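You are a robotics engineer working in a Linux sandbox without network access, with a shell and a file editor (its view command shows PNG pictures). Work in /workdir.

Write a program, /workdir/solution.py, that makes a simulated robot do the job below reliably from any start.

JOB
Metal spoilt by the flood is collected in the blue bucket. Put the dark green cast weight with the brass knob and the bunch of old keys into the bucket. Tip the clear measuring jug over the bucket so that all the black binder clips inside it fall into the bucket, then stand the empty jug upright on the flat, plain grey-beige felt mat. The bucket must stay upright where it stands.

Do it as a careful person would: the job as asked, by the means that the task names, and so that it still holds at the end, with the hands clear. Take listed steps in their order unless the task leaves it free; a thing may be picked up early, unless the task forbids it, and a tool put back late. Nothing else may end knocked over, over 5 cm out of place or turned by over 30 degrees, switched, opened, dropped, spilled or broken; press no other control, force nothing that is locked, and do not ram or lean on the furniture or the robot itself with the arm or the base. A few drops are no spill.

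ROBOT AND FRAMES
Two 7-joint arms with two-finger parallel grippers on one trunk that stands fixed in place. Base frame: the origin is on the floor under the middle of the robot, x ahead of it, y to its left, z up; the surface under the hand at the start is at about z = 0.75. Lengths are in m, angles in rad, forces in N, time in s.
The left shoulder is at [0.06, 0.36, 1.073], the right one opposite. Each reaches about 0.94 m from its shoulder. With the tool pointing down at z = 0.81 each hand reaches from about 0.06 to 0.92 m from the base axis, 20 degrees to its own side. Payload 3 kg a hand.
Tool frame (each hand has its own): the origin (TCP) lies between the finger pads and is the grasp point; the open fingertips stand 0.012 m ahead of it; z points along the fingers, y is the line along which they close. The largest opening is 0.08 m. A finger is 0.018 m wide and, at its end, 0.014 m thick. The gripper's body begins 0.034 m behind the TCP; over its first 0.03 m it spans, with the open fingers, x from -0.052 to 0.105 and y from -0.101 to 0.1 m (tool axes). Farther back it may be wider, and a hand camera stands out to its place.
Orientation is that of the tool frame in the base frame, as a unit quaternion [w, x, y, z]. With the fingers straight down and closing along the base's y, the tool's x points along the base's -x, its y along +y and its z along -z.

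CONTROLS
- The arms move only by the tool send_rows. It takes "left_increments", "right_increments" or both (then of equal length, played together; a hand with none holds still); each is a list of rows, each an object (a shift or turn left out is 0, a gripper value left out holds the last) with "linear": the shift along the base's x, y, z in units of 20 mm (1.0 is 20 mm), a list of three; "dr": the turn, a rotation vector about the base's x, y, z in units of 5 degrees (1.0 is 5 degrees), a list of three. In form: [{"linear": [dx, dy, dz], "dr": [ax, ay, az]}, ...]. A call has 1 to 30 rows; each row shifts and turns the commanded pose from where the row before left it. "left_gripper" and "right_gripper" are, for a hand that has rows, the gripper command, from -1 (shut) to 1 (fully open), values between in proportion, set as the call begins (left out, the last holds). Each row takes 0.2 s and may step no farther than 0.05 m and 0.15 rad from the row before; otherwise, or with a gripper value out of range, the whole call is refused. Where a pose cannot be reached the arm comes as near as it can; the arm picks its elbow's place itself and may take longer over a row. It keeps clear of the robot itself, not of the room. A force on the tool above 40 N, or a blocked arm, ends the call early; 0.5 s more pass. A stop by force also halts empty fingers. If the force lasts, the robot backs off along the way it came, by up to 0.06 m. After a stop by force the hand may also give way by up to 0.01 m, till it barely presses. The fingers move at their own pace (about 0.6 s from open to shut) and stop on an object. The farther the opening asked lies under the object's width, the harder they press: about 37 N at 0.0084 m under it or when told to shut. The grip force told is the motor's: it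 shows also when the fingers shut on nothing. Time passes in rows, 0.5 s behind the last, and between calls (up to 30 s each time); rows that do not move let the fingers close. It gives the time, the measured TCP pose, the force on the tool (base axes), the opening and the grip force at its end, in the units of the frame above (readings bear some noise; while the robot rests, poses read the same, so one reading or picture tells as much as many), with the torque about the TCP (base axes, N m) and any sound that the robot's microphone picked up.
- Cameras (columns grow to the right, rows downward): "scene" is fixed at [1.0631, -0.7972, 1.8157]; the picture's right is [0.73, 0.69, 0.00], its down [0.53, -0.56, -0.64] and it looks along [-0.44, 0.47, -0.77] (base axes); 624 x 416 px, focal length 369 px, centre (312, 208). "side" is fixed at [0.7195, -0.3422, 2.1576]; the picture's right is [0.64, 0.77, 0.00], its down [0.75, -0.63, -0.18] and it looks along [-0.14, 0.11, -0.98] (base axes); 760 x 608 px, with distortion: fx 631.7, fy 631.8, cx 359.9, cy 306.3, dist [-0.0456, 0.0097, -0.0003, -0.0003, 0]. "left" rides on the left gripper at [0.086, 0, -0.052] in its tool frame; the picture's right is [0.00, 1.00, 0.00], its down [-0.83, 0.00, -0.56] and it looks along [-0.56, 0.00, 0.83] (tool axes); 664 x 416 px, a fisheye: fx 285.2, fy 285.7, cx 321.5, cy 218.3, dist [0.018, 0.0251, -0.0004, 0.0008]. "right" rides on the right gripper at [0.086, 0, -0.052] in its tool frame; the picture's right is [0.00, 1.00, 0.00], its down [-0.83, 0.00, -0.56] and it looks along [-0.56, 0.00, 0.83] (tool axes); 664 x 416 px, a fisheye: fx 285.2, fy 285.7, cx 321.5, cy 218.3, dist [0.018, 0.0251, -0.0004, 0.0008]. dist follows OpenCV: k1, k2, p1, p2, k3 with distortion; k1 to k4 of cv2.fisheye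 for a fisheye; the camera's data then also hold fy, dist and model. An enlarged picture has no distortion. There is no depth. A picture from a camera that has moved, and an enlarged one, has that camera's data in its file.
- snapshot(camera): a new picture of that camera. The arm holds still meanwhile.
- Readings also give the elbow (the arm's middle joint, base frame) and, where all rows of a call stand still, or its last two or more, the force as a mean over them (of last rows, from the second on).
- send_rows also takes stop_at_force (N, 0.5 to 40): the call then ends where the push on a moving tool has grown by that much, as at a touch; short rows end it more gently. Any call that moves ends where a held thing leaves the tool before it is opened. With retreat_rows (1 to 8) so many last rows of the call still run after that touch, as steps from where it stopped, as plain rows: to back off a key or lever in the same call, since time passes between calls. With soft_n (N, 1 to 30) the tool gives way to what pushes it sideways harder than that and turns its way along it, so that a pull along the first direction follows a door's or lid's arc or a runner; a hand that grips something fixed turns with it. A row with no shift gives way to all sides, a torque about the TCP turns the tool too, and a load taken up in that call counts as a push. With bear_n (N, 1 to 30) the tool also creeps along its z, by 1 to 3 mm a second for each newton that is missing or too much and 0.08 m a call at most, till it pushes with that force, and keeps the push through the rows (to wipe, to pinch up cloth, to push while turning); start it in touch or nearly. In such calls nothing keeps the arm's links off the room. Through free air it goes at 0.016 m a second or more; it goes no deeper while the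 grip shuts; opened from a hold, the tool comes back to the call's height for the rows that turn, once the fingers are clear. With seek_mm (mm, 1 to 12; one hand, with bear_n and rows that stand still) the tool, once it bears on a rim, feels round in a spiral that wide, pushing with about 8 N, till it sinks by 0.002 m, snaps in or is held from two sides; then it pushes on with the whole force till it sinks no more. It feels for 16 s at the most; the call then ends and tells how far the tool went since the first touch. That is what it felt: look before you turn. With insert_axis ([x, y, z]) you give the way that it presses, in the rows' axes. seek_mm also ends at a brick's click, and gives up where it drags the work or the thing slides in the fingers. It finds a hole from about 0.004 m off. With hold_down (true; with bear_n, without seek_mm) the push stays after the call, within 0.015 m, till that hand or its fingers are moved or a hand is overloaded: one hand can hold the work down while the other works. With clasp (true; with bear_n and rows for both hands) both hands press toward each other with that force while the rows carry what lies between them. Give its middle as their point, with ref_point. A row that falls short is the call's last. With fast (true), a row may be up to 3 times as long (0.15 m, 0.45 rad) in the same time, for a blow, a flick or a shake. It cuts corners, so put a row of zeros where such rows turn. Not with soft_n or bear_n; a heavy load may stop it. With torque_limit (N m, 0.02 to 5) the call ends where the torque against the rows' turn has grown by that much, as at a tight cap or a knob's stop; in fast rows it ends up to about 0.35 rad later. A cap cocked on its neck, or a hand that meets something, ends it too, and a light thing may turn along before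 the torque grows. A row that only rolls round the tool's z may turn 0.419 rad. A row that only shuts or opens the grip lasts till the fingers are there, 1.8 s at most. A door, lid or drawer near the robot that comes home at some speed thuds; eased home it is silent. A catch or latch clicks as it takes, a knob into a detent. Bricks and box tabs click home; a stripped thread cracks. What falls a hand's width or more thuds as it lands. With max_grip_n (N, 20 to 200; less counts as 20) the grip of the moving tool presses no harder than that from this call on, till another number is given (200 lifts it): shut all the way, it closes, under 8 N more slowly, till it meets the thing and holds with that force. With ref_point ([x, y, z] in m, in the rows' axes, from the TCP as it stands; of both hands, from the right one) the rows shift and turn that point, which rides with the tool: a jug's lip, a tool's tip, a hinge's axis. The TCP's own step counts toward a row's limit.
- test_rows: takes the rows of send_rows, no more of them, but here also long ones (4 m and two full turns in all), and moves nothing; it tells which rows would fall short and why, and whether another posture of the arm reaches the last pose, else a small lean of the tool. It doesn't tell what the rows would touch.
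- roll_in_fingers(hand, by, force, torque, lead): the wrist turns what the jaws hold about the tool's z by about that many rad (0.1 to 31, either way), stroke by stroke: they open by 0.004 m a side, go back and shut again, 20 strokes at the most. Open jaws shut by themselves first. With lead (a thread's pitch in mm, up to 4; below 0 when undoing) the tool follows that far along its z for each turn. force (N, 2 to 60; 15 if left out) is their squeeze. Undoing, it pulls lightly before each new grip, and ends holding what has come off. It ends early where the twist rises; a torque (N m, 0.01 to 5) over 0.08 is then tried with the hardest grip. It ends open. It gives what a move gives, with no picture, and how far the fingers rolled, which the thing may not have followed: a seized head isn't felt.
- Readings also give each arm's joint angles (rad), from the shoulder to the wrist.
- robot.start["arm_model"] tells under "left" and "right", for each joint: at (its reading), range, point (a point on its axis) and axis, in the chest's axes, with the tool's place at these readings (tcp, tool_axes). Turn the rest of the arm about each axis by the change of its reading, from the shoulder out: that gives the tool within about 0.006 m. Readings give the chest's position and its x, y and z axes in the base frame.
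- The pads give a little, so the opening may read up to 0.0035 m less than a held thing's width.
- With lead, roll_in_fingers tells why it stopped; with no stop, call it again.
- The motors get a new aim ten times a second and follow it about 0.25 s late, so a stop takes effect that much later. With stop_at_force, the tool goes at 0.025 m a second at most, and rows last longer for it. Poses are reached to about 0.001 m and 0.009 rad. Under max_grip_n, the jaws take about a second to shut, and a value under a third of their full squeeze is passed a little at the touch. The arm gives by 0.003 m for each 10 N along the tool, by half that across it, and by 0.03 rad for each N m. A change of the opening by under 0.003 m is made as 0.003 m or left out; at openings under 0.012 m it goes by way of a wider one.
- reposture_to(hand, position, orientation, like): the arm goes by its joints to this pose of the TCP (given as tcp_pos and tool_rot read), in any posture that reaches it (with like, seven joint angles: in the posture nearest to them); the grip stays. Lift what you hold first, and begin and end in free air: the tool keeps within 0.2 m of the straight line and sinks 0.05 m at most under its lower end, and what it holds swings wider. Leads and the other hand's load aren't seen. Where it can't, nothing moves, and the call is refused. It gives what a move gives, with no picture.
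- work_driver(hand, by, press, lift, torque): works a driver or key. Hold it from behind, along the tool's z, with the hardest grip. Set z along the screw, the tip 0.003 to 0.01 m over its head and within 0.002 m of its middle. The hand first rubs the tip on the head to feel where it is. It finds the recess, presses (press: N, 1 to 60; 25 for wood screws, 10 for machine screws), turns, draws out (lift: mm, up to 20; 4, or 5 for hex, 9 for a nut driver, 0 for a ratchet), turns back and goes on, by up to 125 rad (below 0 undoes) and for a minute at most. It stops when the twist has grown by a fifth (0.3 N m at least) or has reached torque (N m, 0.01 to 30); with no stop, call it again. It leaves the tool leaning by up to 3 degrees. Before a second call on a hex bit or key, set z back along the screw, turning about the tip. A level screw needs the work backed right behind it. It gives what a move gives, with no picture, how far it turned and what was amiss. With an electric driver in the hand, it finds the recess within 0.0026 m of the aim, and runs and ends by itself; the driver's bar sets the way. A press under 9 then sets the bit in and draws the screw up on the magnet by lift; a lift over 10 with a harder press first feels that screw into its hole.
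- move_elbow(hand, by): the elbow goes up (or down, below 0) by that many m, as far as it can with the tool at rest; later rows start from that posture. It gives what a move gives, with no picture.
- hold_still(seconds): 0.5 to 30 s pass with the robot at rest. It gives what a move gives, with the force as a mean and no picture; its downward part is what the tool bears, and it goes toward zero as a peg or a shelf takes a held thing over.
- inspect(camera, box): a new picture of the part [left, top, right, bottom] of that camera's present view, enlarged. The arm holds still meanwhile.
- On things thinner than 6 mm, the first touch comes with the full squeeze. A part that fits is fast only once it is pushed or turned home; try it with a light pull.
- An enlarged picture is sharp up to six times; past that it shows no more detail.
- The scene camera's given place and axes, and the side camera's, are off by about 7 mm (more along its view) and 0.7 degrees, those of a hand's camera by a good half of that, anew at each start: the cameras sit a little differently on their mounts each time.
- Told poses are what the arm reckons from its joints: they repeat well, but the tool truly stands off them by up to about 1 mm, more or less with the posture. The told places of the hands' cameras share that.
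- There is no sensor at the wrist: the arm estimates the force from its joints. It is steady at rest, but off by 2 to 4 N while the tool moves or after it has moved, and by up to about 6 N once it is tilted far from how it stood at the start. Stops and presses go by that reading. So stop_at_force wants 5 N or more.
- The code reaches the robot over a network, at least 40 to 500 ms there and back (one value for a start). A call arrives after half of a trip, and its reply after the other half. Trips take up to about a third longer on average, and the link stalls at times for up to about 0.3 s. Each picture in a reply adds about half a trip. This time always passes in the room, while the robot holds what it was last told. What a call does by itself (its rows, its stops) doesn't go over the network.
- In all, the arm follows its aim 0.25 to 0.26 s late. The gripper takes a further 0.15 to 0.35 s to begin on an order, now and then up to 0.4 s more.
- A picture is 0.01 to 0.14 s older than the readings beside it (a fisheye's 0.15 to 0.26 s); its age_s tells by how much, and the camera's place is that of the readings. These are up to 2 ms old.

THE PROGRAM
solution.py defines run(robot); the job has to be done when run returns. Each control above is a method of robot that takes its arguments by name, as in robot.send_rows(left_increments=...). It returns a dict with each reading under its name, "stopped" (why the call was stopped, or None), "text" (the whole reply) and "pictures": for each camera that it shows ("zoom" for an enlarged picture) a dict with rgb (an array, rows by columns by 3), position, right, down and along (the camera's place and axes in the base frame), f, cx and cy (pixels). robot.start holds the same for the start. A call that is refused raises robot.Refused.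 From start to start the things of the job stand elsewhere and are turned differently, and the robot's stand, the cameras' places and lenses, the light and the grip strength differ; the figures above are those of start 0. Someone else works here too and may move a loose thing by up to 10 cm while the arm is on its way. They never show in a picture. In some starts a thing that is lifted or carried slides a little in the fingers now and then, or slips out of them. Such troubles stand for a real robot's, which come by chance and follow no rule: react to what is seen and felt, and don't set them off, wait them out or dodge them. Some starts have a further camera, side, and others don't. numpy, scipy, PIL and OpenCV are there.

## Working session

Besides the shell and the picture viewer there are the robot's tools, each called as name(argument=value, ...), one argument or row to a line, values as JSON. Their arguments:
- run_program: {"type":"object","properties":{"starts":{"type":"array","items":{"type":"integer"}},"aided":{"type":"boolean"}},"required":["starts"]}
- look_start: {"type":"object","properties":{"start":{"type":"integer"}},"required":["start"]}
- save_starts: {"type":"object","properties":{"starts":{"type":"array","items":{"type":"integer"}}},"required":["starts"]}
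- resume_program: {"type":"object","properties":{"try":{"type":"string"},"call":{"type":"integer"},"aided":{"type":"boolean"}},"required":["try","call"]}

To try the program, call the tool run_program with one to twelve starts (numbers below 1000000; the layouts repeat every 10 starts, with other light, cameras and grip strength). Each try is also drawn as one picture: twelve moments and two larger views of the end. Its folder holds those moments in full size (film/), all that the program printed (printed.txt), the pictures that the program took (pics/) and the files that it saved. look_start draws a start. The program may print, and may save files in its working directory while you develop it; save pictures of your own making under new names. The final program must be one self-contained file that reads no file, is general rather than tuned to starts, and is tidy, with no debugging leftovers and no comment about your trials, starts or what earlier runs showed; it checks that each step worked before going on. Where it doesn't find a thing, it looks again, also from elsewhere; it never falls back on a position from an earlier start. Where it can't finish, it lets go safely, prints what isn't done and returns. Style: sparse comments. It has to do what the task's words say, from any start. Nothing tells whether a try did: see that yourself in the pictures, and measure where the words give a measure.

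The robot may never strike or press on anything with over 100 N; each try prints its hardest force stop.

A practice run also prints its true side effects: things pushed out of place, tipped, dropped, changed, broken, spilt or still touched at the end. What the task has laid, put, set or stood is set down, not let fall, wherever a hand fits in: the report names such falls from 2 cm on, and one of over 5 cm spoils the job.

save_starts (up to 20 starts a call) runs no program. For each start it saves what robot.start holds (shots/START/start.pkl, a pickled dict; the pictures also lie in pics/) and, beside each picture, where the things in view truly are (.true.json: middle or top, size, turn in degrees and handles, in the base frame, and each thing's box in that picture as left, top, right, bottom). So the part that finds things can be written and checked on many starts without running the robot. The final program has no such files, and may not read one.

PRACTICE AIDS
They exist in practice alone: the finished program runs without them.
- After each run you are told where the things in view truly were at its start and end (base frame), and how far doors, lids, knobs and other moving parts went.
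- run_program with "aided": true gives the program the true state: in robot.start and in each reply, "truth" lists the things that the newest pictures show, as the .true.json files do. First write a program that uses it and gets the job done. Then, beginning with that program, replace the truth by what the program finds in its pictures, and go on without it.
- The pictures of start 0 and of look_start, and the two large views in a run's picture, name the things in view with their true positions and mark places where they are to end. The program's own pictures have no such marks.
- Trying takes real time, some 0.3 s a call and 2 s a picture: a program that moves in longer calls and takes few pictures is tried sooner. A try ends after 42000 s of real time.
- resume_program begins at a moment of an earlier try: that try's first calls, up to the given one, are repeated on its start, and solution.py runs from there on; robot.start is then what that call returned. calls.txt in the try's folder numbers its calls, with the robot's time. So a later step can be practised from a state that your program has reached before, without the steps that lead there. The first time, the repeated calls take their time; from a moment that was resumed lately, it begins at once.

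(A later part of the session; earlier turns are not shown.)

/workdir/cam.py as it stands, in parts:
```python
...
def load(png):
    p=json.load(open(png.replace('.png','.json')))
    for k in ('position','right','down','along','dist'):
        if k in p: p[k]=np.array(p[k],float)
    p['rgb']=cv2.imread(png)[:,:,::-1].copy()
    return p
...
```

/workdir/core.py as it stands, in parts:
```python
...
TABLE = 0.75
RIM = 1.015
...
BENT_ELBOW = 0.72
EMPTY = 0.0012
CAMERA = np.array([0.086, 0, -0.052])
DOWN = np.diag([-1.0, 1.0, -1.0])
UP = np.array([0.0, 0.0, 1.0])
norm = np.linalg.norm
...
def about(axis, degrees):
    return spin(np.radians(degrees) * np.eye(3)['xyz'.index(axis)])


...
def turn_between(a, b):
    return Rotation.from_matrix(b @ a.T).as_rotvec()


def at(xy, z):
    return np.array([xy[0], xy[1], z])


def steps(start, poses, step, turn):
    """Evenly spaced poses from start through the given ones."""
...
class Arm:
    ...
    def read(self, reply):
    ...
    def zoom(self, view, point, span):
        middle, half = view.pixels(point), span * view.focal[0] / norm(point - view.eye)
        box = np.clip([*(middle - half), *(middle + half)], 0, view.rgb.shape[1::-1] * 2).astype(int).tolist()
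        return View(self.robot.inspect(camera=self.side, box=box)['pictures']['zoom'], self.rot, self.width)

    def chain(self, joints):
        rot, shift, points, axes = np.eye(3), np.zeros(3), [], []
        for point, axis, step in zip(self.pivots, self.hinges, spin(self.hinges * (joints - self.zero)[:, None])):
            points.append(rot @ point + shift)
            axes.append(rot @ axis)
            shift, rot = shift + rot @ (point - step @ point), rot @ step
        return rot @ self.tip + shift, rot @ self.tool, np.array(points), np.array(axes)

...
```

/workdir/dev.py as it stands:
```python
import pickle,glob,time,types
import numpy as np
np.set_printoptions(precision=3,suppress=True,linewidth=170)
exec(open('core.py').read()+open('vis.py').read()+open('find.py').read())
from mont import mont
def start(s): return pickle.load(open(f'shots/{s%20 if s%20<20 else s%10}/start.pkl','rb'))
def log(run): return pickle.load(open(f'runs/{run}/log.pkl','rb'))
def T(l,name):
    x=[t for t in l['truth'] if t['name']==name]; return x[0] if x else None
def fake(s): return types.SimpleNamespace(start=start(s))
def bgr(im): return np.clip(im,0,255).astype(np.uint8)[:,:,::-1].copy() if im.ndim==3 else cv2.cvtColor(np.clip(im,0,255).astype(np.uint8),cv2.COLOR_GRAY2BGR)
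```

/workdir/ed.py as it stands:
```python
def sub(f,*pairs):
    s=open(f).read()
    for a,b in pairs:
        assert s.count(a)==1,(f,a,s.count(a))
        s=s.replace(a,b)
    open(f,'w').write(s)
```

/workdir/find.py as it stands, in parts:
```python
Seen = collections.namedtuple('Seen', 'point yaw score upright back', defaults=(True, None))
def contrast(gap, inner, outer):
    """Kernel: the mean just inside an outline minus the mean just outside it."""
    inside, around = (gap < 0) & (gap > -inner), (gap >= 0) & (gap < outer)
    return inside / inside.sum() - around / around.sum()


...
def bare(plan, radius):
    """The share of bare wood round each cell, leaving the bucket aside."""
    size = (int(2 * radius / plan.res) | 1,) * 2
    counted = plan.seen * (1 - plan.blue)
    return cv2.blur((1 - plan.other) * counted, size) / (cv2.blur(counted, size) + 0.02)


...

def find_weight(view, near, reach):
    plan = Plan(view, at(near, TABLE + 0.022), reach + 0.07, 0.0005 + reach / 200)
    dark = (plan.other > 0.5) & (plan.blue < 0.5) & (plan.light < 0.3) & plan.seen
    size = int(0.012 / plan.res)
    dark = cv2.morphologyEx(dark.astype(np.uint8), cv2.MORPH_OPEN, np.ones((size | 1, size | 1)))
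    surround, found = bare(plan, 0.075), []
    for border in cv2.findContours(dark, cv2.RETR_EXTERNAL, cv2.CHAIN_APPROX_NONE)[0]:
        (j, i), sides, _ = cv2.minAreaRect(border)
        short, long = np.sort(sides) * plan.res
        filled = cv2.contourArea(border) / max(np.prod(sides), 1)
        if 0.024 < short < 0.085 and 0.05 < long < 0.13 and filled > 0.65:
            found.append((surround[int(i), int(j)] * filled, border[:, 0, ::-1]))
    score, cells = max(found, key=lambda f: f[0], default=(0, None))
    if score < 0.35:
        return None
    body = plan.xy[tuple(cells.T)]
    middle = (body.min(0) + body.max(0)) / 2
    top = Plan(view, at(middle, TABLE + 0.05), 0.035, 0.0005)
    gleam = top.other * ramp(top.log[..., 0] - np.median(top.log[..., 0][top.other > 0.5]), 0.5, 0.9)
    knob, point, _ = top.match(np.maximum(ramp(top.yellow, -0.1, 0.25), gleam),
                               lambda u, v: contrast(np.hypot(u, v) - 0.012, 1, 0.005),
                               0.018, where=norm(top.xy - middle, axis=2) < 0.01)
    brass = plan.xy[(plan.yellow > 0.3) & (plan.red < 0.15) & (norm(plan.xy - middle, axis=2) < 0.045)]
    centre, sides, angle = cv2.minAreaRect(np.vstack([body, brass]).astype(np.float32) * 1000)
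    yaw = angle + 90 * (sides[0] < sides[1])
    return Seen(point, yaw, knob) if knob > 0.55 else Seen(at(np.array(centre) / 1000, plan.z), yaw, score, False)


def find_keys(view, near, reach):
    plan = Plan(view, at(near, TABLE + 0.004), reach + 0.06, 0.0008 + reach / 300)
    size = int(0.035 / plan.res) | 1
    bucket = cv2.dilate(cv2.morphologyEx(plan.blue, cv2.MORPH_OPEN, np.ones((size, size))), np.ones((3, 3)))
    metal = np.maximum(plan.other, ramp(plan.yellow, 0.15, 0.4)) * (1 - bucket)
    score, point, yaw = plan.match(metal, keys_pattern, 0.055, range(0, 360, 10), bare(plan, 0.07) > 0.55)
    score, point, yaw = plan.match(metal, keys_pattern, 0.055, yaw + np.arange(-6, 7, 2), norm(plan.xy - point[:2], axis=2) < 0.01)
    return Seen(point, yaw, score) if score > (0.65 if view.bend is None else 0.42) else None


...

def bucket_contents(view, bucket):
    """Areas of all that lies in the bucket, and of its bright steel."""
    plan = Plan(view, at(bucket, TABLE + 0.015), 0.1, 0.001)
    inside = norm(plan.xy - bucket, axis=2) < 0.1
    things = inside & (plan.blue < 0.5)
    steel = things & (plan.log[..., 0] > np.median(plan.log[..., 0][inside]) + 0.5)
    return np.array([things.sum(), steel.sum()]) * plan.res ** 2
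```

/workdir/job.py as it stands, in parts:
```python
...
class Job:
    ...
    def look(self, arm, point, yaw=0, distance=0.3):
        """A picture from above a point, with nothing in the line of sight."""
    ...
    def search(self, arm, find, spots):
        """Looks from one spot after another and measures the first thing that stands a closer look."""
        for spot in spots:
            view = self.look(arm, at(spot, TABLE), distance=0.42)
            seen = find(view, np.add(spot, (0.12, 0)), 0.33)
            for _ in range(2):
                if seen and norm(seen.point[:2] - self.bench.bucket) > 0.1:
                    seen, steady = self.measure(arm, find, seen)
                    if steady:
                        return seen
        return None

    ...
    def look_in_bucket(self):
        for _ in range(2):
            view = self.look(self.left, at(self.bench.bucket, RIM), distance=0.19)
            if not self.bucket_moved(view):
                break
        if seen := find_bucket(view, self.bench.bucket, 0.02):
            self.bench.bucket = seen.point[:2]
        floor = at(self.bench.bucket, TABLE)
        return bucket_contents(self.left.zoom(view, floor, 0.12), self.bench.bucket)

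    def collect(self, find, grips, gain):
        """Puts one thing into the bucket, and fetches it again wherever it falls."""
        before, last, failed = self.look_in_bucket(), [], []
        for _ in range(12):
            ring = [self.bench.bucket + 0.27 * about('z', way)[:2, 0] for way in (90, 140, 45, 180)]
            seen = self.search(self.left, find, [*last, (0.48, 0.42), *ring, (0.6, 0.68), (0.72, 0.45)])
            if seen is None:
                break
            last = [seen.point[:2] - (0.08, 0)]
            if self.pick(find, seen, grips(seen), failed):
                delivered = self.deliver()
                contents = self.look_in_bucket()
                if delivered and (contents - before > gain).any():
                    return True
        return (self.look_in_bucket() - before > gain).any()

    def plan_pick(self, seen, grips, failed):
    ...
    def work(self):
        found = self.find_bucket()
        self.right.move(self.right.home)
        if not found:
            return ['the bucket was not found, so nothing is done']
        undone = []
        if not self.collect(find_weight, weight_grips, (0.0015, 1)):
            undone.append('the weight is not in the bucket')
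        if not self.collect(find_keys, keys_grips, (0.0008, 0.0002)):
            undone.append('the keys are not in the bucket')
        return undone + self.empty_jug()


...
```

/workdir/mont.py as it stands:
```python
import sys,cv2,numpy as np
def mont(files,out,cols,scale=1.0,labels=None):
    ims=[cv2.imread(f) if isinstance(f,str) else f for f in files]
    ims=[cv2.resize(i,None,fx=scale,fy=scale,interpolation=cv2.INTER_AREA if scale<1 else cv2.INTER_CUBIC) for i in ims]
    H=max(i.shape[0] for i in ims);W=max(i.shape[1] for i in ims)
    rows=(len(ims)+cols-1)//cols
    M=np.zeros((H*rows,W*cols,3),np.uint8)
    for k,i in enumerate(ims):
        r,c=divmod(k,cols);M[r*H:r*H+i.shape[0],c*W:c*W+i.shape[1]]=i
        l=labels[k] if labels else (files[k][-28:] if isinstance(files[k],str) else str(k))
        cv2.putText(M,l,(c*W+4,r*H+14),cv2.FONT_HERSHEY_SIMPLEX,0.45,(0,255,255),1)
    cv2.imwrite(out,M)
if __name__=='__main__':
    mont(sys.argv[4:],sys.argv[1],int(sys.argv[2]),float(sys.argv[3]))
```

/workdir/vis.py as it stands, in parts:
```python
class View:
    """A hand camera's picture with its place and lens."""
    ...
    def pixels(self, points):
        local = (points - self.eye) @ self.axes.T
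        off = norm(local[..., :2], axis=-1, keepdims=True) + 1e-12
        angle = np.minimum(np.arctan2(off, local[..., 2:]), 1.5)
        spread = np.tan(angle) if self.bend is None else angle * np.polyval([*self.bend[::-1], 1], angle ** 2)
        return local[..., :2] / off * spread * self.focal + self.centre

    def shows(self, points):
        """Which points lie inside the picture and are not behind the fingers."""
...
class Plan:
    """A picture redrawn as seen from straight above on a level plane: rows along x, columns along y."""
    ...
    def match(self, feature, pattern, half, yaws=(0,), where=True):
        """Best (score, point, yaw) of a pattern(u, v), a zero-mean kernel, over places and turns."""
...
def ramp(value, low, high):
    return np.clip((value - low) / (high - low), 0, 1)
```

View /workdir/v/a.png

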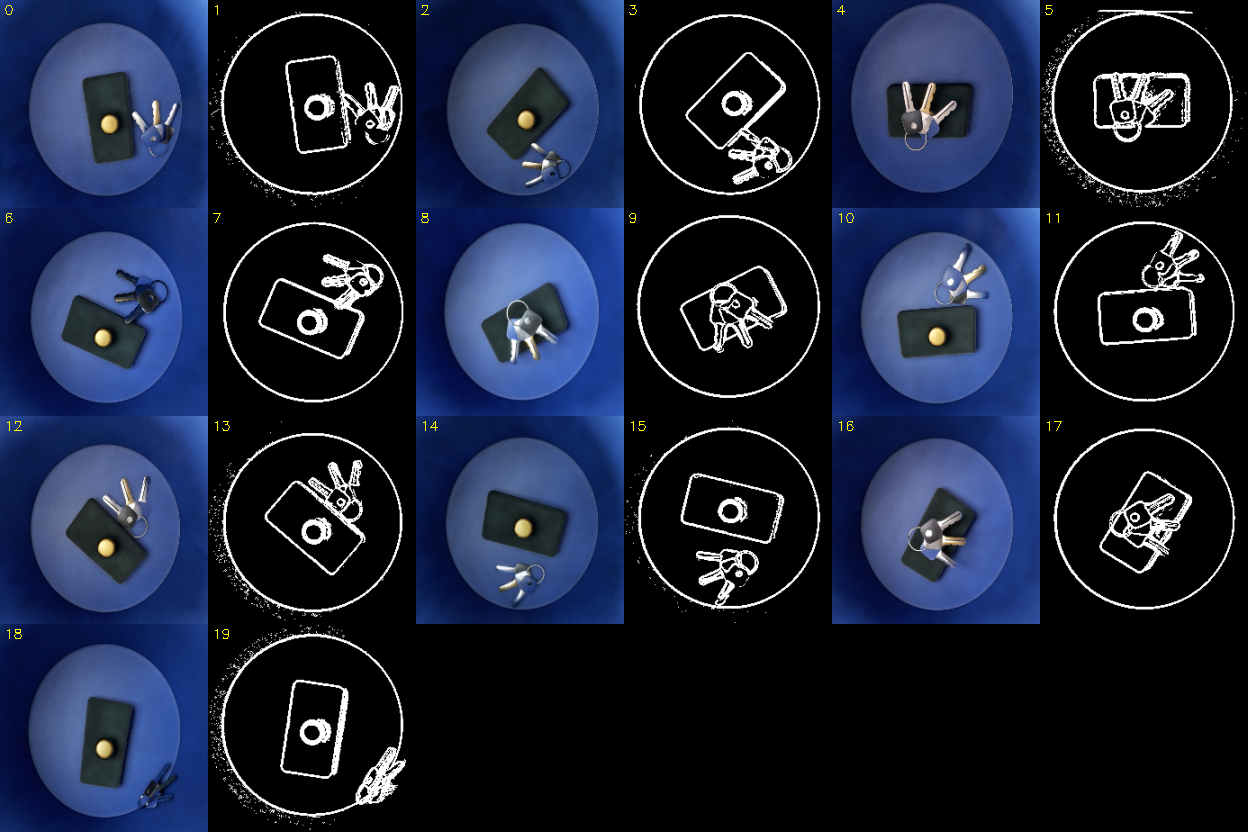

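```bash
cd /workdir && cat > t.py <<'E'
from dev import *
ims=[]
for run,ns in (('016_start6',(4,12)),('016_start9',(9,10)),('016_start1',(25,34))):
    L=log(run)
    for n in ns:
        l=L[n]; v=View(l['pic'],l['rot'],l['width']); im=bgr(v.rgb)
        for name,a in l['calls']:
            r=globals()[name](v,*a)
            if isinstance(r,Seen): cv2.circle(im,tuple(v.pixels(r.point).astype(int)),12,(0,255,0),1); print(run,n,name,r)
        ims.append(cv2.resize(im,(664,416)) if im.shape[0]!=416 else im)
mont(ims,'v/a.png',2,1)
E
python3 t.py; grep -E "plan_pick|grip|plan_low|measure .np" runs/016_start[69]/events.txt | cut -c1-160
```

```text
016_start6 4 find_weight Seen(point=array([0.907, 0.309, 0.772]), yaw=90.0, score=np.float64(0.5915099623799324), upright=False, back=None)
016_start1 25 find_keys Seen(point=array([0.974, 0.421, 0.754]), yaw=np.int64(222), score=np.float32(0.42756724), upright=True, back=None)
016_start1 34 find_keys Seen(point=array([0.973, 0.416, 0.754]), yaw=np.int64(200), score=np.float32(0.4308955), upright=True, back=None)
runs/016_start6/events.txt:  21 measure (np.True_, (([0.5376, 0.2485]), ('ERR', ([1.6, 0.5]), 'dyaw 0', 'tilt', 0))) (cpu 0.2)
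runs/016_start6/events.txt:  21 plan_pick ('yaw0 lean0', 'r 0.280', 'back 0.84', 4) (cpu 0.0)
runs/016_start6/events.txt:  28   grip left 0.0234 [0.5376 0.2485 0.7962]
runs/016_start6/events.txt:  32 plan_lowering ('yaw0 lean0', ([ 0.602, -0.024,  0.88 ])) (cpu 0.0)
runs/016_start6/events.txt:  60 measure (np.True_, (([0.6965, 0.24  ]), ('ERR', ([1.5, 0. ]), 'dyaw 3', 'tilt', 0))) (cpu 0.7)
runs/016_start6/events.txt:  60 plan_pick ('yaw-172 lean24', 'r 0.281', 'back 0.95', 4) (cpu 0.7)
runs/016_start6/events.txt:  73   grip left 0.0353 [0.6968 0.2401 0.7676]
runs/016_start6/events.txt:  77 plan_lowering ('yaw-172 lean0', ([ 0.598, -0.023,  0.88 ])) (cpu 0.0)
runs/016_start6/events.txt: 111 measure (np.True_, (([ 0.6506, -0.4172]), ('ERR', ([ 0.6, -0.2]), 'dyaw 0', 'tilt', 0))) (cpu 2.7)
runs/016_start6/events.txt: 120   grip right 0.0096 [ 0.5801 -0.4168  0.8826]
runs/016_start6/events.txt: 166 measure (np.True_, (([ 0.4995, -0.6429]), ('ERR', ([-0.5,  0.2]), 'dyaw 0', 'tilt', 0))) (cpu 2.2)
runs/016_start9/events.txt:  18 measure (np.True_, (([0.4227, 0.4371]), ('ERR', ([ 1.7, -0.9]), 'dyaw 1', 'tilt', 0))) (cpu 0.2)
runs/016_start9/events.txt:  18 plan_pick ('yaw0 lean0', 'r 0.353', 'back 0.72', 4) (cpu 0.0)
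runs/016_start9/events.txt:  27   grip left 0.0234 [0.4228 0.4376 0.7961]
runs/016_start9/events.txt:  33 plan_lowering ('yaw0 lean0', ([0.608, 0.137, 0.88 ])) (cpu 0.0)
runs/016_start9/events.txt:  68 measure (np.True_, (([0.7002, 0.4917]), ('ERR', ([ 2.2, -1.3]), 'dyaw 3', 'tilt', 0))) (cpu 0.7)
runs/016_start9/events.txt:  68 plan_pick ('yaw-22 lean0', 'r 0.368', 'back 0.90', 4) (cpu 0.0)
runs/016_start9/events.txt:  78   grip left 0.0495 [0.7002 0.4912 0.7624]
runs/016_start9/events.txt:  84 plan_lowering ('yaw-22 lean0', ([0.607, 0.136, 0.88 ])) (cpu 0.0)
runs/016_start9/events.txt: 102 measure (np.True_, (([0.725 , 0.3592]), ('ERR', ([ 2. , -0.8]), 'dyaw 3', 'tilt', 0))) (cpu 0.7)
runs/016_start9/events.txt: 102 plan_pick ('yaw-254 lean36', 'r 0.253', 'back 0.90', 4) (cpu 0.9)
runs/016_start9/events.txt: 116   grip left 0.0686 [0.7248 0.359  0.7654]
runs/016_start9/events.txt: 120 plan_lowering ('yaw53 lean0', ([0.607, 0.136, 0.88 ])) (cpu 0.0)
runs/016_start9/events.txt: 228 measure (np.True_, (([ 0.6008, -0.1438]), ('ERR', ([0.8, 0.2]), 'dyaw 0', 'tilt', 0))) (cpu 2.0)
runs/016_start9/events.txt: 239   grip right 0.0097 [ 0.5292 -0.1443  0.8833]
runs/016_start9/events.txt: 292 measure (np.True_, (([ 0.5005, -0.5044]), ('ERR', ([0.7, 0.5]), 'dyaw 2', 'tilt', 0))) (cpu 2.2)
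```

View /workdir/v/a.png

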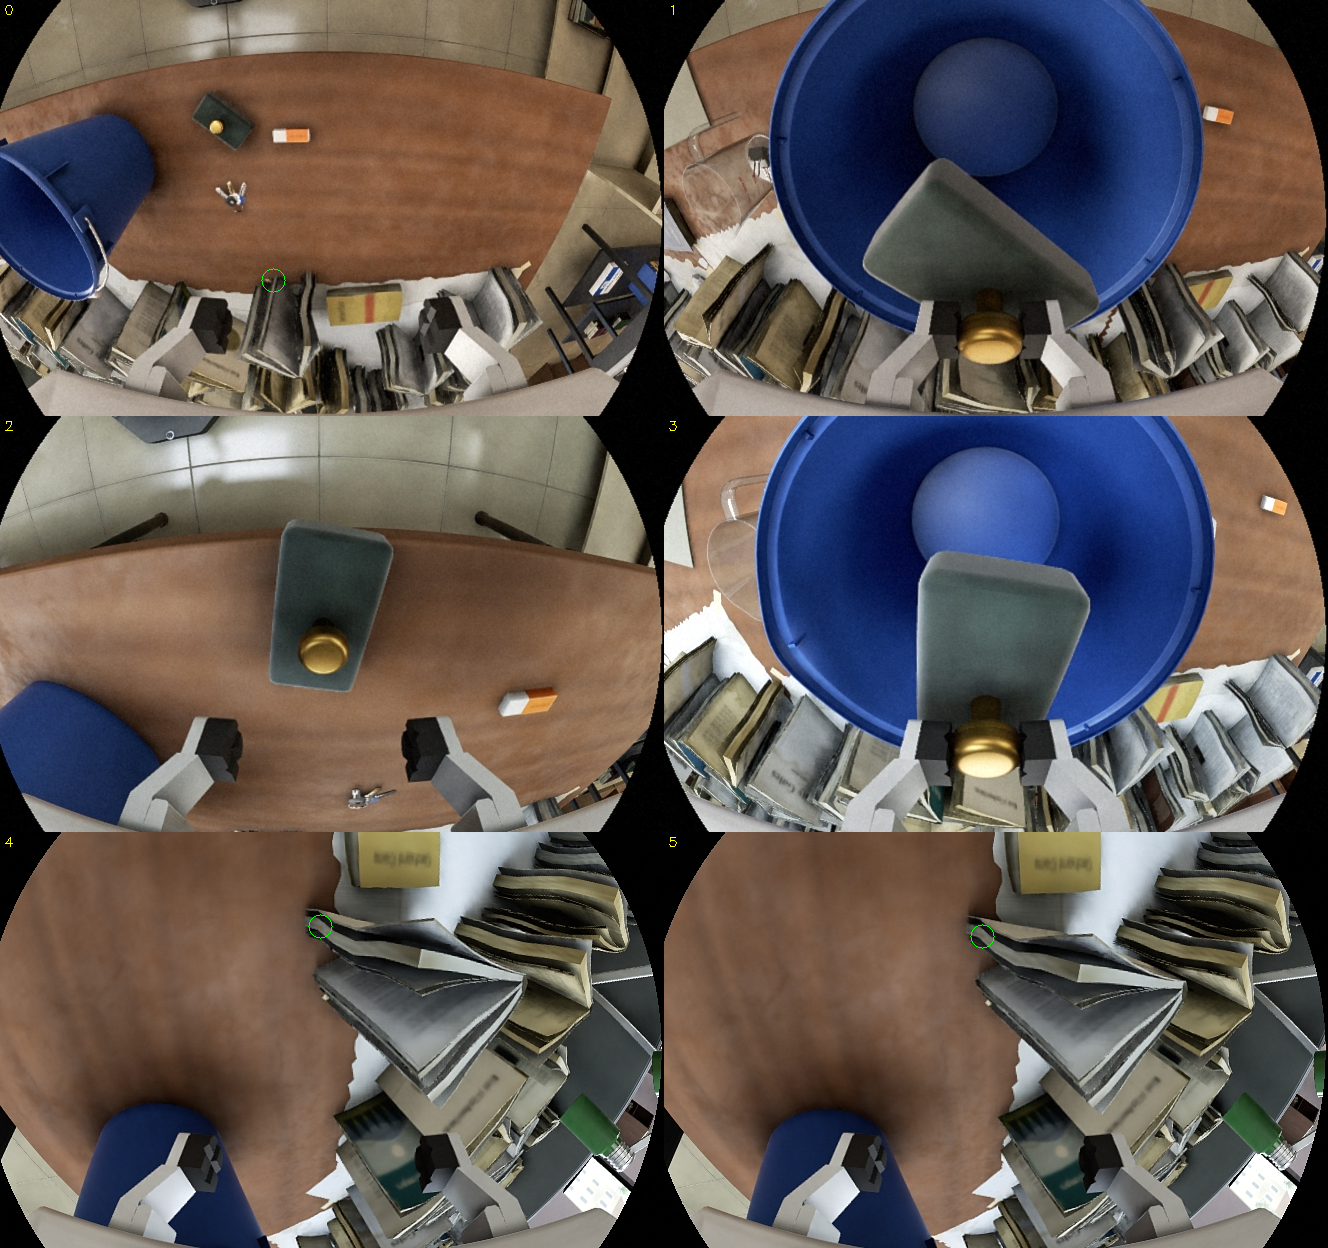

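```bash
cd /workdir && cat >> dev.py <<'E'
def allviews(thing,pat='runs/0[1-9]*_start*/log.pkl',lo=14):
    """(tag, view, truth, calls) for logged pictures"""
    for f in sorted(glob.glob(pat)):
        if int(f[5:8])<lo: continue
        for n,l in enumerate(pickle.load(open(f,'rb'))):
            t=T(l,thing)
            if t: yield '%s#%d'%(f[5:-8],n),View(l['pic'],l['rot'],l.get('width',.08)),t,l.get('calls',[])
E
cat > t.py <<'E'
from dev import *
import json
rows={}
for tag,v,t,calls in allviews('bench weight'):
    if t['tilt']>5 or abs(t['centre'][2]-.777)>.003: continue
    c=np.array(t['centre']); 
    if norm(v.eye-c)>.6 or not v.shows(c): continue
    if not any(n=='find_weight' for n,a in calls): continue
    p=Plan(v,at(c,.778),.3,.002); uv=(p.xy-c[:2])@about('z',t['yaw'])[:2,:2]
    m=(abs(uv[...,0])>.024)&(abs(uv[...,0])<.035)&(abs(uv[...,1])<.015)&p.seen
    if m.sum()<20: continue
    rg=(p.log[...,0]-p.log[...,1])[m]; gb=(p.log[...,1]-p.log[...,2])[m]
    rows.setdefault(tag.split('#')[0],[]).append([np.median(rg),np.percentile(rg,85),np.median(gb),np.median(p.red[m]),np.median(p.yellow[m]),np.median(p.light[m])])
for k,r in rows.items(): print(k,len(r),np.min(r,0).round(2),np.max(r,0).round(2))
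E
python3 t.py
```

```text
015_start0 12 [-0.16 -0.14  0.08 -0.52 -0.25 -0.38] [-0.11  0.25  0.12 -0.41 -0.18 -0.23]
015_start4 6 [-0.17 -0.16  0.12 -0.52 -0.26 -0.44] [-0.1  -0.09  0.15 -0.39 -0.15 -0.03]
015_start5 6 [-0.1  -0.08  0.08 -0.47 -0.23 -0.33] [-0.01  0.19  0.1  -0.36 -0.17 -0.12]
016_start1 6 [-0.21 -0.2   0.01 -0.51 -0.25 -0.58] [-0.17 -0.16  0.04 -0.44 -0.19 -0.17]
016_start2 6 [-0.23 -0.22  0.04 -0.53 -0.25 -0.67] [-0.19 -0.18  0.06 -0.43 -0.19 -0.28]
016_start3 6 [-0.15 -0.14  0.09 -0.5  -0.23 -0.51] [-0.11 -0.1   0.11 -0.43 -0.18 -0.25]
016_start6 8 [-0.1  -0.08  0.12 -0.49 -0.22 -0.47] [ 0.11  0.16  0.19 -0.25 -0.12  0.09]
016_start7 6 [-0.22 -0.2   0.1  -0.52 -0.22 -0.67] [-0.17 -0.15  0.14 -0.43 -0.18 -0.34]
016_start8 6 [-0.1  -0.09  0.09 -0.51 -0.26 -0.44] [-0.06 -0.    0.15 -0.4  -0.18 -0.24]
016_start9 6 [-0.2  -0.19  0.03 -0.48 -0.23 -0.52] [-0.16  0.16  0.06 -0.42 -0.19 -0.27]
```

```bash
cd /workdir && python3 - <<'E'
from ed import sub
s=open('find.py').read()
a=s.index('def find_weight'); b=s.index('def find_keys')
s=s[:a]+'''def green_blocks(plan):
    """Outlines of dark green things of about the weight's size that lie on the bare top, each with a score."""
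    surround, size = bare(plan, 0.075), int(0.012 / plan.res) | 1
    whole = cv2.erode(plan.seen.astype(np.uint8), np.ones((5, 5)), borderValue=0)
    for level in (-0.16, -0.25, -0.34):
        dark = (plan.red < level) & (plan.blue < 0.5) & (plan.light < 0.3)
        dark = cv2.morphologyEx(dark.astype(np.uint8), cv2.MORPH_OPEN, np.ones((size, size)))
        for border in cv2.findContours(dark, cv2.RETR_EXTERNAL, cv2.CHAIN_APPROX_NONE)[0]:
            (j, i), sides, _ = cv2.minAreaRect(border)
            short, long = np.sort(sides) * plan.res
            cells = tuple(border[:, 0, ::-1].T)
            if 0.022 < short < 0.085 and 0.045 < long < 0.13 and whole[cells].all():
                inside = cv2.fillPoly(np.zeros_like(dark), [cv2.convexHull(border)], 1) > 0
                green = ramp(-np.percentile(plan.red[inside], 25), 0.26, 0.38)
                filled = cv2.contourArea(border) / np.prod(sides)
                yield surround[int(i), int(j)] * ramp(filled, 0.4, 0.8) * green + 0.3 * level, plan.xy[cells]


def find_weight(view, near, reach):
    plan = Plan(view, at(near, TABLE + 0.024), reach + 0.07, 0.0005 + reach / 200)
    score, body = max(green_blocks(plan), key=lambda block: block[0], default=(0, None))
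    if score < 0.35:
        return None
    middle = (body.min(0) + body.max(0)) / 2
    top = Plan(view, at(middle, TABLE + 0.05), 0.035, 0.0005)
    gleam = top.other * ramp(top.log[..., 0] - np.median(top.log[..., 0][top.other > 0.5]), 0.5, 0.9)
    brass = np.maximum(ramp(top.yellow, -0.1, 0.25), gleam)
    knob, point, _ = top.match(brass, lambda u, v: contrast(np.hypot(u, v) - 0.012, 1, 0.005), 0.018,
                               where=norm(top.xy - middle, axis=2) < 0.01)
    stem = plan.xy[(plan.yellow > 0.3) & (plan.red < 0.15) & (norm(plan.xy - middle, axis=2) < 0.045)]
    centre, sides, angle = cv2.minAreaRect(np.vstack([body, stem]).astype(np.float32) * 1000)
    yaw = angle + 90 * (sides[0] < sides[1])
    return Seen(point, yaw, knob) if knob > 0.55 else Seen(at(np.array(centre) / 1000, plan.z), yaw, score, False)


'''+s[b:]
a=s.index('def bucket_contents')
s=s[:a]+'''def bucket_contents(view, bucket):
    """Area of the outlines seen on the bucket's floor; it grows with each thing put in."""
    plan = Plan(view, at(bucket, TABLE + 0.015), 0.115, 0.001)
    slope = norm(np.gradient(cv2.blur(plan.log, (2, 2)), axis=(0, 1)), axis=0).max(axis=2)
    return np.sum((slope > 0.14) & (norm(plan.xy - bucket, axis=2) < 0.115)) * plan.res ** 2
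'''
open('find.py','w').write(s)
sub('job.py',("def collect(self, find, grips, gain):","def collect(self, find, grips):"),
("if delivered and (contents - before > gain).any():","if delivered and contents > before + GAIN:"),
("return (self.look_in_bucket() - before > gain).any()","return self.look_in_bucket() > before + GAIN"),
("weight_grips, (0.0015, 1))","weight_grips)"),("keys_grips, (0.0008, 0.0002))","keys_grips)"),
("self.left.zoom(view, floor, 0.12)","self.left.zoom(view, floor, 0.135)"))
sub('core.py',("EMPTY = 0.0012\n","EMPTY = 0.0012\nGAIN = 4e-4\n"))
E
cat > t.py <<'E'
from dev import *
import json
for run in sorted(glob.glob('runs/01[56]_*')):
    print(run,[int(1e6*bucket_contents(View(l['pic'],l['rot']),a[0])) for l in log(run[5:]) for n,a in l['calls'] if n=='bucket_contents'])
out={}
for tag,v,t,calls in allviews('bench weight'):
    c=np.array(t['centre'])
    a=[a for n,a in calls if n=='find_weight']
    if not a and tag[:3]=='014' and c[2]<.80 and norm(v.eye-c)<.7 and v.shows(c) and norm(c[:2]-T(dict(truth=log(tag.split('#')[0])[int(tag.split('#')[1])]['truth']),'bucket')['centre'][:2])>.11: a=[(c,.11)]
    if not a: continue
    r=find_weight(v,*a[0]); k,n=tag.split('#')
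    out.setdefault(k,[]).append('%s%s:%s'%(n,'' if t['tilt']<5 else '(t%d)'%t['tilt'],r and '%.2f%s%s'%(r.score,'' if r.upright else 'L','' if norm(r.point[:2]-c[:2])<.015 else '!%.0f'%(1000*norm(r.point[:2]-c[:2])))))
for k in out: print(k,*out[k])
o=[]
for s in range(20):
    st=start(s); v=View(st['pictures']['left'],DOWN); r=find_weight(v,(.6,.42),.33); o.append(r and '%.2f%s(%.2f,%.2f)'%(r.score,'' if r.upright else 'L',*r.point[:2]))
print(o)
E
python3 t.py
```

```text
runs/015_start0 [2006, 1984, 3636, 3685, 4937]
runs/015_start4 [1941, 3810, 3787, 5127]
runs/015_start5 [2304, 4351, 4383, 5416]
runs/016_start1 [1914, 3724, 3722, 5384, 5334]
runs/016_start2 [2062, 3684, 3725, 4601]
runs/016_start3 [1952, 3580, 3529, 4680]
runs/016_start6 [1983, 3647, 3689, 4826]
runs/016_start7 [2043, 3614, 3588, 4921]
runs/016_start8 [1960, 3796, 3793, 4775]
runs/016_start9 [2000, 4091, 4086, 4066, 5347, 5353]
014_start20 0:0.57 1:0.55L 3:0.60 4:None 6:None 7:0.64 8:0.79 11:0.67 12:0.73 14:0.63 17:0.57 18:0.65 19:0.69 20:0.86 21:0.78 22:0.65L!24 23:0.76 24:0.92 25:None 26:0.73 27:0.64 28:0.89 29:None 30:0.64 31:0.66 32:0.90 33:0.43L 34(t148):0.66L!19 35(t148):0.66L 36(t148):0.61L 37(t148):0.64L
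014_start4 1:None 2:None 3:None 6:0.76 7:0.90 8:0.62 9:0.77 10:0.76 11:0.92 12:0.52L 13:0.77 14:0.76 15:0.92 16:0.51L!16 17:0.58 18:0.80 19:0.92 20:0.58L 21(t90):0.77L 22(t90):0.74L 23(t90):0.68L 24(t90):None
014_start5 0:0.66 1:0.65 2:0.64 3:0.62 4:0.66L 6:None 7:0.72 8:0.70 10:0.70 11:None 12:0.76 13(t148):None 14(t148):0.57L 15(t148):None 16(t148):None
014_start7 0:0.61 1:None 3:0.69L 7:0.62 11:0.59 12:None 14:0.57 18:0.64 19:0.61 20:0.87 21:0.70 22:0.64 23:0.60 24:0.88 25:0.69 26:0.64 27:0.59 28:0.87 29:0.69 30:0.63 31:0.61 32:0.87 33:0.69 34:0.63 35:0.60 36:0.87 37:0.68 38:0.64 39:0.61 40:0.87 41:0.70 42:0.61 43:0.62 44:0.87 45:0.70 46:0.65 47:0.62
015_start0 4:0.64 5:0.70 6:0.80 7:0.78 8:0.92 9:0.66L 12:0.68 13:0.70 14:0.80 15:0.79 16:0.92 17:0.66L
015_start4 4:0.58 5:0.72 6:0.77 7:0.82 8:0.91 9:0.50L
015_start5 4:0.58 5:0.70 6:0.85 7:0.79 8:0.94 9:0.68L!17
016_start1 4:0.74 5:0.76 6:0.94 7:0.81 8:0.95 9:0.68
016_start2 4:None 5:0.60 6:0.75 7:0.73 8:0.88 9:0.64
016_start3 4:0.68 5:0.67 6:0.87 7:0.73 8:0.92 9:0.71
016_start6 4:0.65 5:None 6:0.71 7:0.78 8:0.95 9:0.79 10:0.95 11:0.70
016_start7 4:0.64 5:0.62 6:0.82 7:0.67 8:0.91 9:0.66
016_start8 4:0.70 5:0.68 6:0.89 7:0.78 8:0.94 9:0.71
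016_start9 4:0.74 5:0.71 6:0.83 7:0.76 8:0.92 9:0.70
['0.61(0.62,0.37)', '0.67(0.57,0.41)', None, '0.62(0.61,0.45)', '0.52L(0.43,0.24)', '0.63(0.71,0.19)', '0.63(0.54,0.25)', '0.55(0.57,0.33)', '0.55(0.64,0.52)', '0.66(0.42,0.44)', '0.62(0.62,0.36)', '0.71(0.57,0.41)', '0.58(0.39,0.39)', '0.58(0.61,0.45)', '0.52L(0.43,0.24)', '0.66L(0.72,0.20)', '0.68L(0.53,0.24)', '0.64(0.58,0.32)', '0.69(0.64,0.52)', '0.61(0.42,0.43)']
```

```bash
cd /workdir && cat > t.py <<'E'
from dev import *
ims=[]
for run,ns in (('016_start2',(4,)),('016_start6',(5,)),('014_start4',(24,)),('014_start5',(13,15,16)),('014_start20',(25,29))):
    L=log(run)
    for n in ns:
        l=L[n]; v=View(l['pic'],l['rot'],l['width']); im=bgr(v.rgb); c=np.array(T(l,'bench weight')['centre'])
        cv2.circle(im,tuple(v.pixels(c).astype(int)),4,(0,255,0),1)
        ims.append(cv2.resize(im,(664,416)) if im.shape[0]!=416 else im)
mont(ims,'v/a.png',2,.8)
E
python3 t.py
```

```text
(no output)
```

View /workdir/v/a.png

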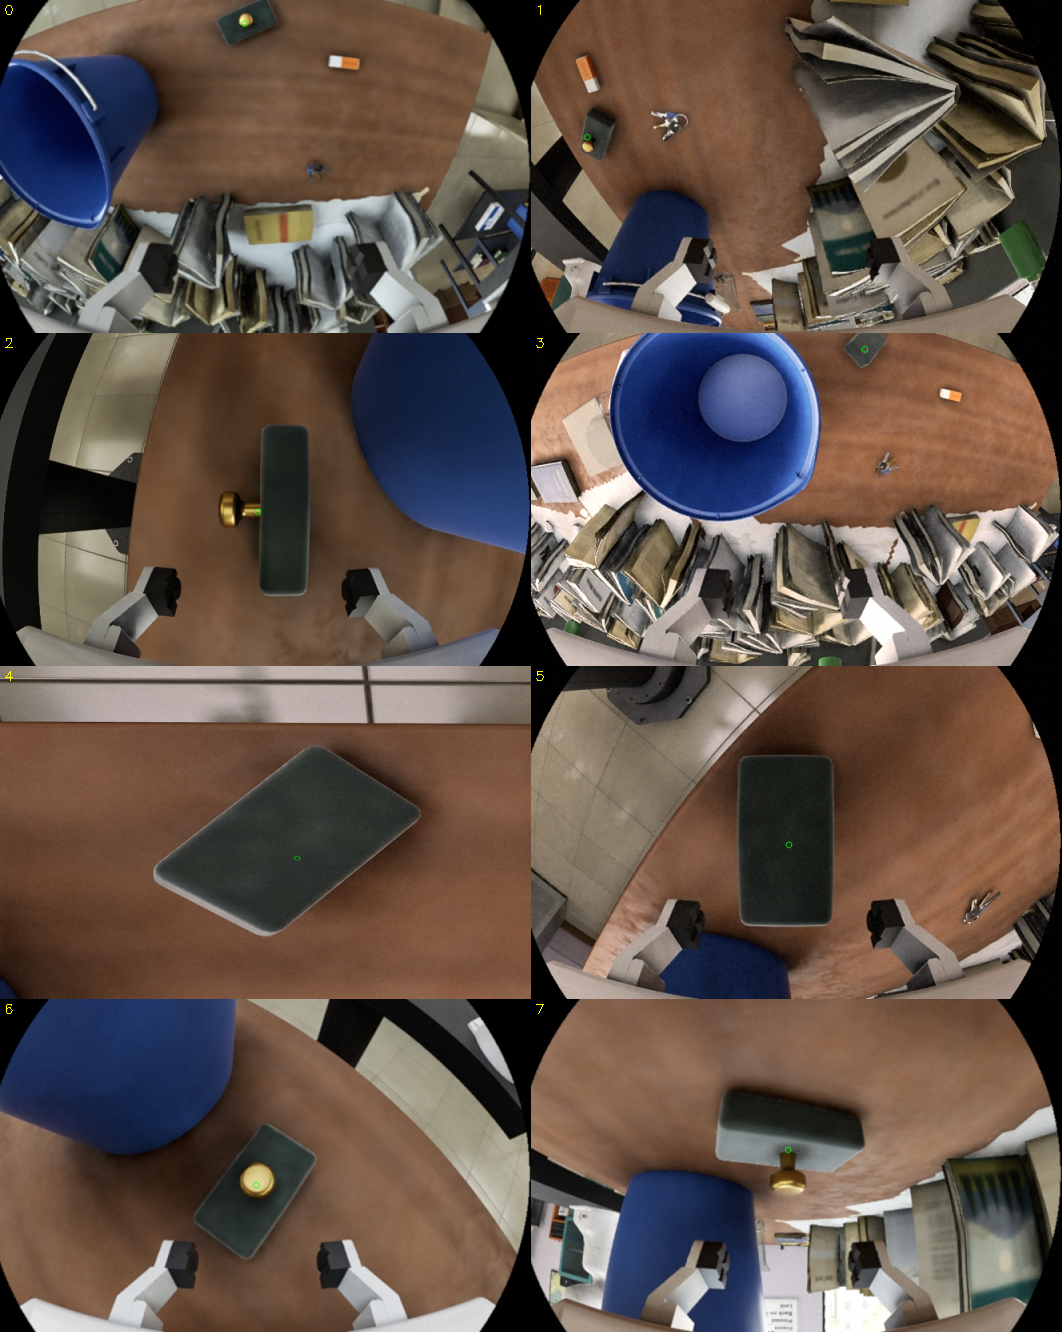

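```bash
cd /workdir && cat > t.py <<'E'
from dev import *
l=log('014_start5')[15]; v=View(l['pic'],l['rot'],l['width']); c=np.array(T(l,'bench weight')['centre']); print(v.rgb.shape,v.eye,c,v.tool[:,2],l['width'])
plan = Plan(v, at(c, TABLE + 0.024), .085, 0.0006)
print([s for s,b in green_blocks(plan)])
mont([bgr(np.exp(plan.log)),bgr(plan.seen*255.),bgr(((plan.red < -.25) & (plan.blue < 0.5) & (plan.light < 0.3))*255.)],'v/a.png',3,1)
E
python3 t.py
```

```text
(664, 664, 3) [0.478 0.257 1.152] [0.547 0.177 0.778] [ 0.  0. -1.] 0.0504
[np.float64(0.5774900693893432), np.float64(0.5504900693893433), np.float64(0.5273960213661194)]
```

View /workdir/v/a.png

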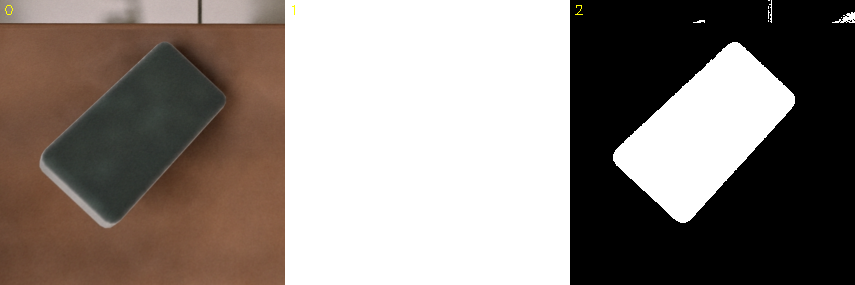

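```bash
cd /workdir && python3 - <<'E'
from ed import sub
sub('find.py',("(plan.blue < 0.5) & (plan.light < 0.3)\n","(plan.blue < 0.5) & (plan.light < 0.3) & plan.seen\n"),("    if score < 0.35:\n","    if score < 0.28:\n"))
sub('job.py',("seen = find(view, np.add(spot, (0.12, 0)), 0.33)","seen = find(view, np.add(spot, (0.16, 0)), 0.35)"),("[*last, (0.48, 0.42), *ring, (0.6, 0.68), (0.72, 0.45)]","[*last, (0.43, 0.42), *ring, (0.55, 0.7), (0.7, 0.45), (0.3, 0.5)]"))
E
cat > t.py <<'E'
from dev import *
out={}; neg=[]
for tag,v,t,calls in allviews('bench weight'):
    c=np.array(t['centre'])
    a=[a for n,a in calls if n=='find_weight']
    if not a and tag[:3]=='014' and c[2]<.80 and norm(v.eye-c)<.7 and v.shows(c) and t['tilt']>5: a=[(c,.11 if v.bend is not None else .015)]
    if not a:
        if tag[:3]!='014' and v.bend is not None and v.tool[2,2]<-.7:
            r=find_weight(v,v.eye[:2]+(.25,0),.35)
            if r and norm(r.point[:2]-c[:2])>.05: neg.append((tag,r.point[:2].round(2),round(r.score,2),r.upright))
        continue
    r=find_weight(v,*a[0]); k,n=tag.split('#')
    if r is None or not r.upright or norm(r.point[:2]-c[:2])>.015: out.setdefault(k,[]).append('%s%s:%s'%(n,'' if t['tilt']<5 else '(t%d)'%t['tilt'],r and '%.2f%s%s'%(r.score,'' if r.upright else 'L','' if norm(r.point[:2]-c[:2])<.015 else '!%.0f'%(1000*norm(r.point[:2]-c[:2])))))
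for k in out: print(k,*out[k])
for n in neg: print(*n)
E
python3 t.py
```

```text
014_start20 34(t148):0.66L!19 35(t148):0.66L 36(t148):0.66L 37(t148):0.64L
014_start4 21(t90):0.77L 22(t90):0.74L 23(t90):0.74L 24(t90):None 25(t90):None 26(t90):None 27(t90):None
014_start5 13(t148):None 14(t148):0.57L 15(t148):0.58L 16(t148):None
015_start0 9:0.66L 17:0.66L
015_start4 9:0.50L
015_start5 9:0.68L!17
016_start2 4:None
016_start6 5:None
016_start1#58 [ 0.8  -0.75] 0.5 False
016_start1#60 [ 0.8  -0.75] 0.52 False
016_start6#35 [0.67 0.04] 0.33 False
```

```bash
cd /workdir && cat >> dev.py <<'E'
exec(open('job.py').read())
LAY={0:(.608,.004),1:(.694,.121),2:(.537,.092),3:(.714,.178),4:(.657,.15),5:(.668,-.078),6:(.599,-.026),7:(.632,.029),8:(.711,.157),9:(.606,.137)}
def kmove(arm,*poses,**k):
    joints=arm.joints; low,high=arm.limits[0]+.02,arm.limits[1]-.02; low[3]=.5
    for pos,rot in steps((arm.pos,arm.rot),poses,.03,.12):
        for _ in range(15):
            tip,tool,points,axes=arm.chain(joints); error=np.r_[pos-tip,.3*turn_between(tool,rot)]
            if norm(error)<.001: break
            lever=np.r_[np.cross(axes,tip-points).T,.3*axes.T]
            joints=np.clip(joints+lever.T@np.linalg.solve(lever@lever.T+2e-4*np.eye(6),error),low,high)
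    arm.joints=joints
    if poses: arm.pos,arm.rot=poses[-1]
    return True
def offline(s):
    Arm.move=kmove; Arm.view=lambda a:None
    j=Job(fake(s)); j.bench.bucket=np.array(LAY[s%10]); return j
E
nproc; cat > cover.py <<'E'
from dev import *
import sys
from multiprocessing import Pool
def one(a):
    s,kind,r,way,yaw=a
    j=offline(s); p=at(j.bench.bucket+r*about('z',way)[:2,0],.754 if kind=='k' else .8)
    if p[0]>.86 or p[0]<.38: return '.'
    j.look(j.left,at(j.bench.bucket,RIM),distance=.19); j.look(j.left,at(p[:2]-(.08,0),TABLE),distance=.42); j.look(j.left,p,-90); j.look(j.left,p,0)
    seen=Seen(p,yaw,1,kind!='l',max(.9,p[0]+.07))
    t0=time.time(); pl=j.plan_pick(seen,(keys_grips if kind=='k' else weight_grips)(seen),[])
    if pl is None: return 'X'
    return str(int(round(np.degrees(np.arccos(-pl[0][-1][1][2,2].clip(-1,1)))/12)))
if __name__=='__main__':
  ways=(30,60,90,120,150,180); rs=(.125,.15,.18,.22)
  for kind,yaws in (('k',(0,45,90,135)),('w',(0,)),('l',(0,45,90,135))):
    for s in (2,3,5,7):
        jobs=[(s,kind,r,w,y) for r in rs for w in ways for y in yaws]
        with Pool() as P: res=P.map(one,jobs,1)
        res=np.array(res).reshape(len(rs),len(ways),-1)
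        print(kind,s,' | '.join(' '.join(''.join(c) for c in row) for row in res),flush=True)
E
time OMP_NUM_THREADS=1 timeout 550 python3 cover.py
```

```text
2
k 2 XXXX XXXX XXXX XXXX XXXX XXXX | XXXX XXXX XXXX XXXX XXXX 2X2X | X44X 4444 444X 1X1X XXXX .... | 434X 3333 3334 1010 .... ....
k 3 XXXX XXXX XXXX XXXX XXXX XXXX | XXXX XXXX XXXX XXXX 2XXX 2X22 | .... XXXX 4444 4444 1111 1211 | .... XXXX 3333 1033 1211 1111
k 5 XXXX XXXX XXXX XXXX XXXX XXXX | XXXX XXXX XXXX XXXX 22X2 2X22 | XXXX 4X4X 4444 2111 1121 1212 | XXXX 3X3X 3331 1111 1211 1111
k 7 XXXX XXXX XXXX XXXX XXXX XXXX | XXXX XXXX XXXX XXXX 2XX2 2X22 | XXXX 444X 444X 2X41 1111 1212 | XXXX 333X 3334 1031 1211 1111
w 2 X X X X X X | 5 5 5 5 X 2 | 5 4 4 3 5 . | 3 3 3 2 . .
w 3 X X X X X X | X X 5 5 3 3 | . X 4 4 2 2 | . X 3 3 1 1
w 5 X X X X X X | X 5 5 3 3 3 | X 5 4 2 2 2 | X 3 3 1 1 1
w 7 X X X X X X | X 5 5 5 2 3 | X 4 4 3 2 2 | X 3 3 1 1 1
l 2 XXXX XXXX XXXX XXXX XXXX XXXX | X55X X55X X55X XX5X XXXX 23XX | X45X X44X X54X X54X X55X .... | X34X X33X X433 X21X .... ....
l 3 XXXX XXXX XXXX XXXX XXXX XXXX | XXXX XX5X XX55 XX55 5X53 23XX | .... XXX5 XX44 X544 2552 22XX | .... XXXX X334 1543 1211 1121
l 5 XXXX XXXX XXXX XXXX XXXX XXXX | XXXX XX5X X55X XX5X 3XX2 25X3 | XXXX XX4X X44X 2542 2522 24X2 | XXXX XX4X 2431 2411 1221 1121
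l 7 XXXX XXXX XXXX XXXX XXXX XXXX | XXXX XX5X X55X XX5X 3X52 23XX | XXXX XX4X X44X 2543 2532 24X2 | XXXX X34X X433 2541 1221 1121
real	1m23.434s
user	2m41.278s
sys	0m1.454s
```

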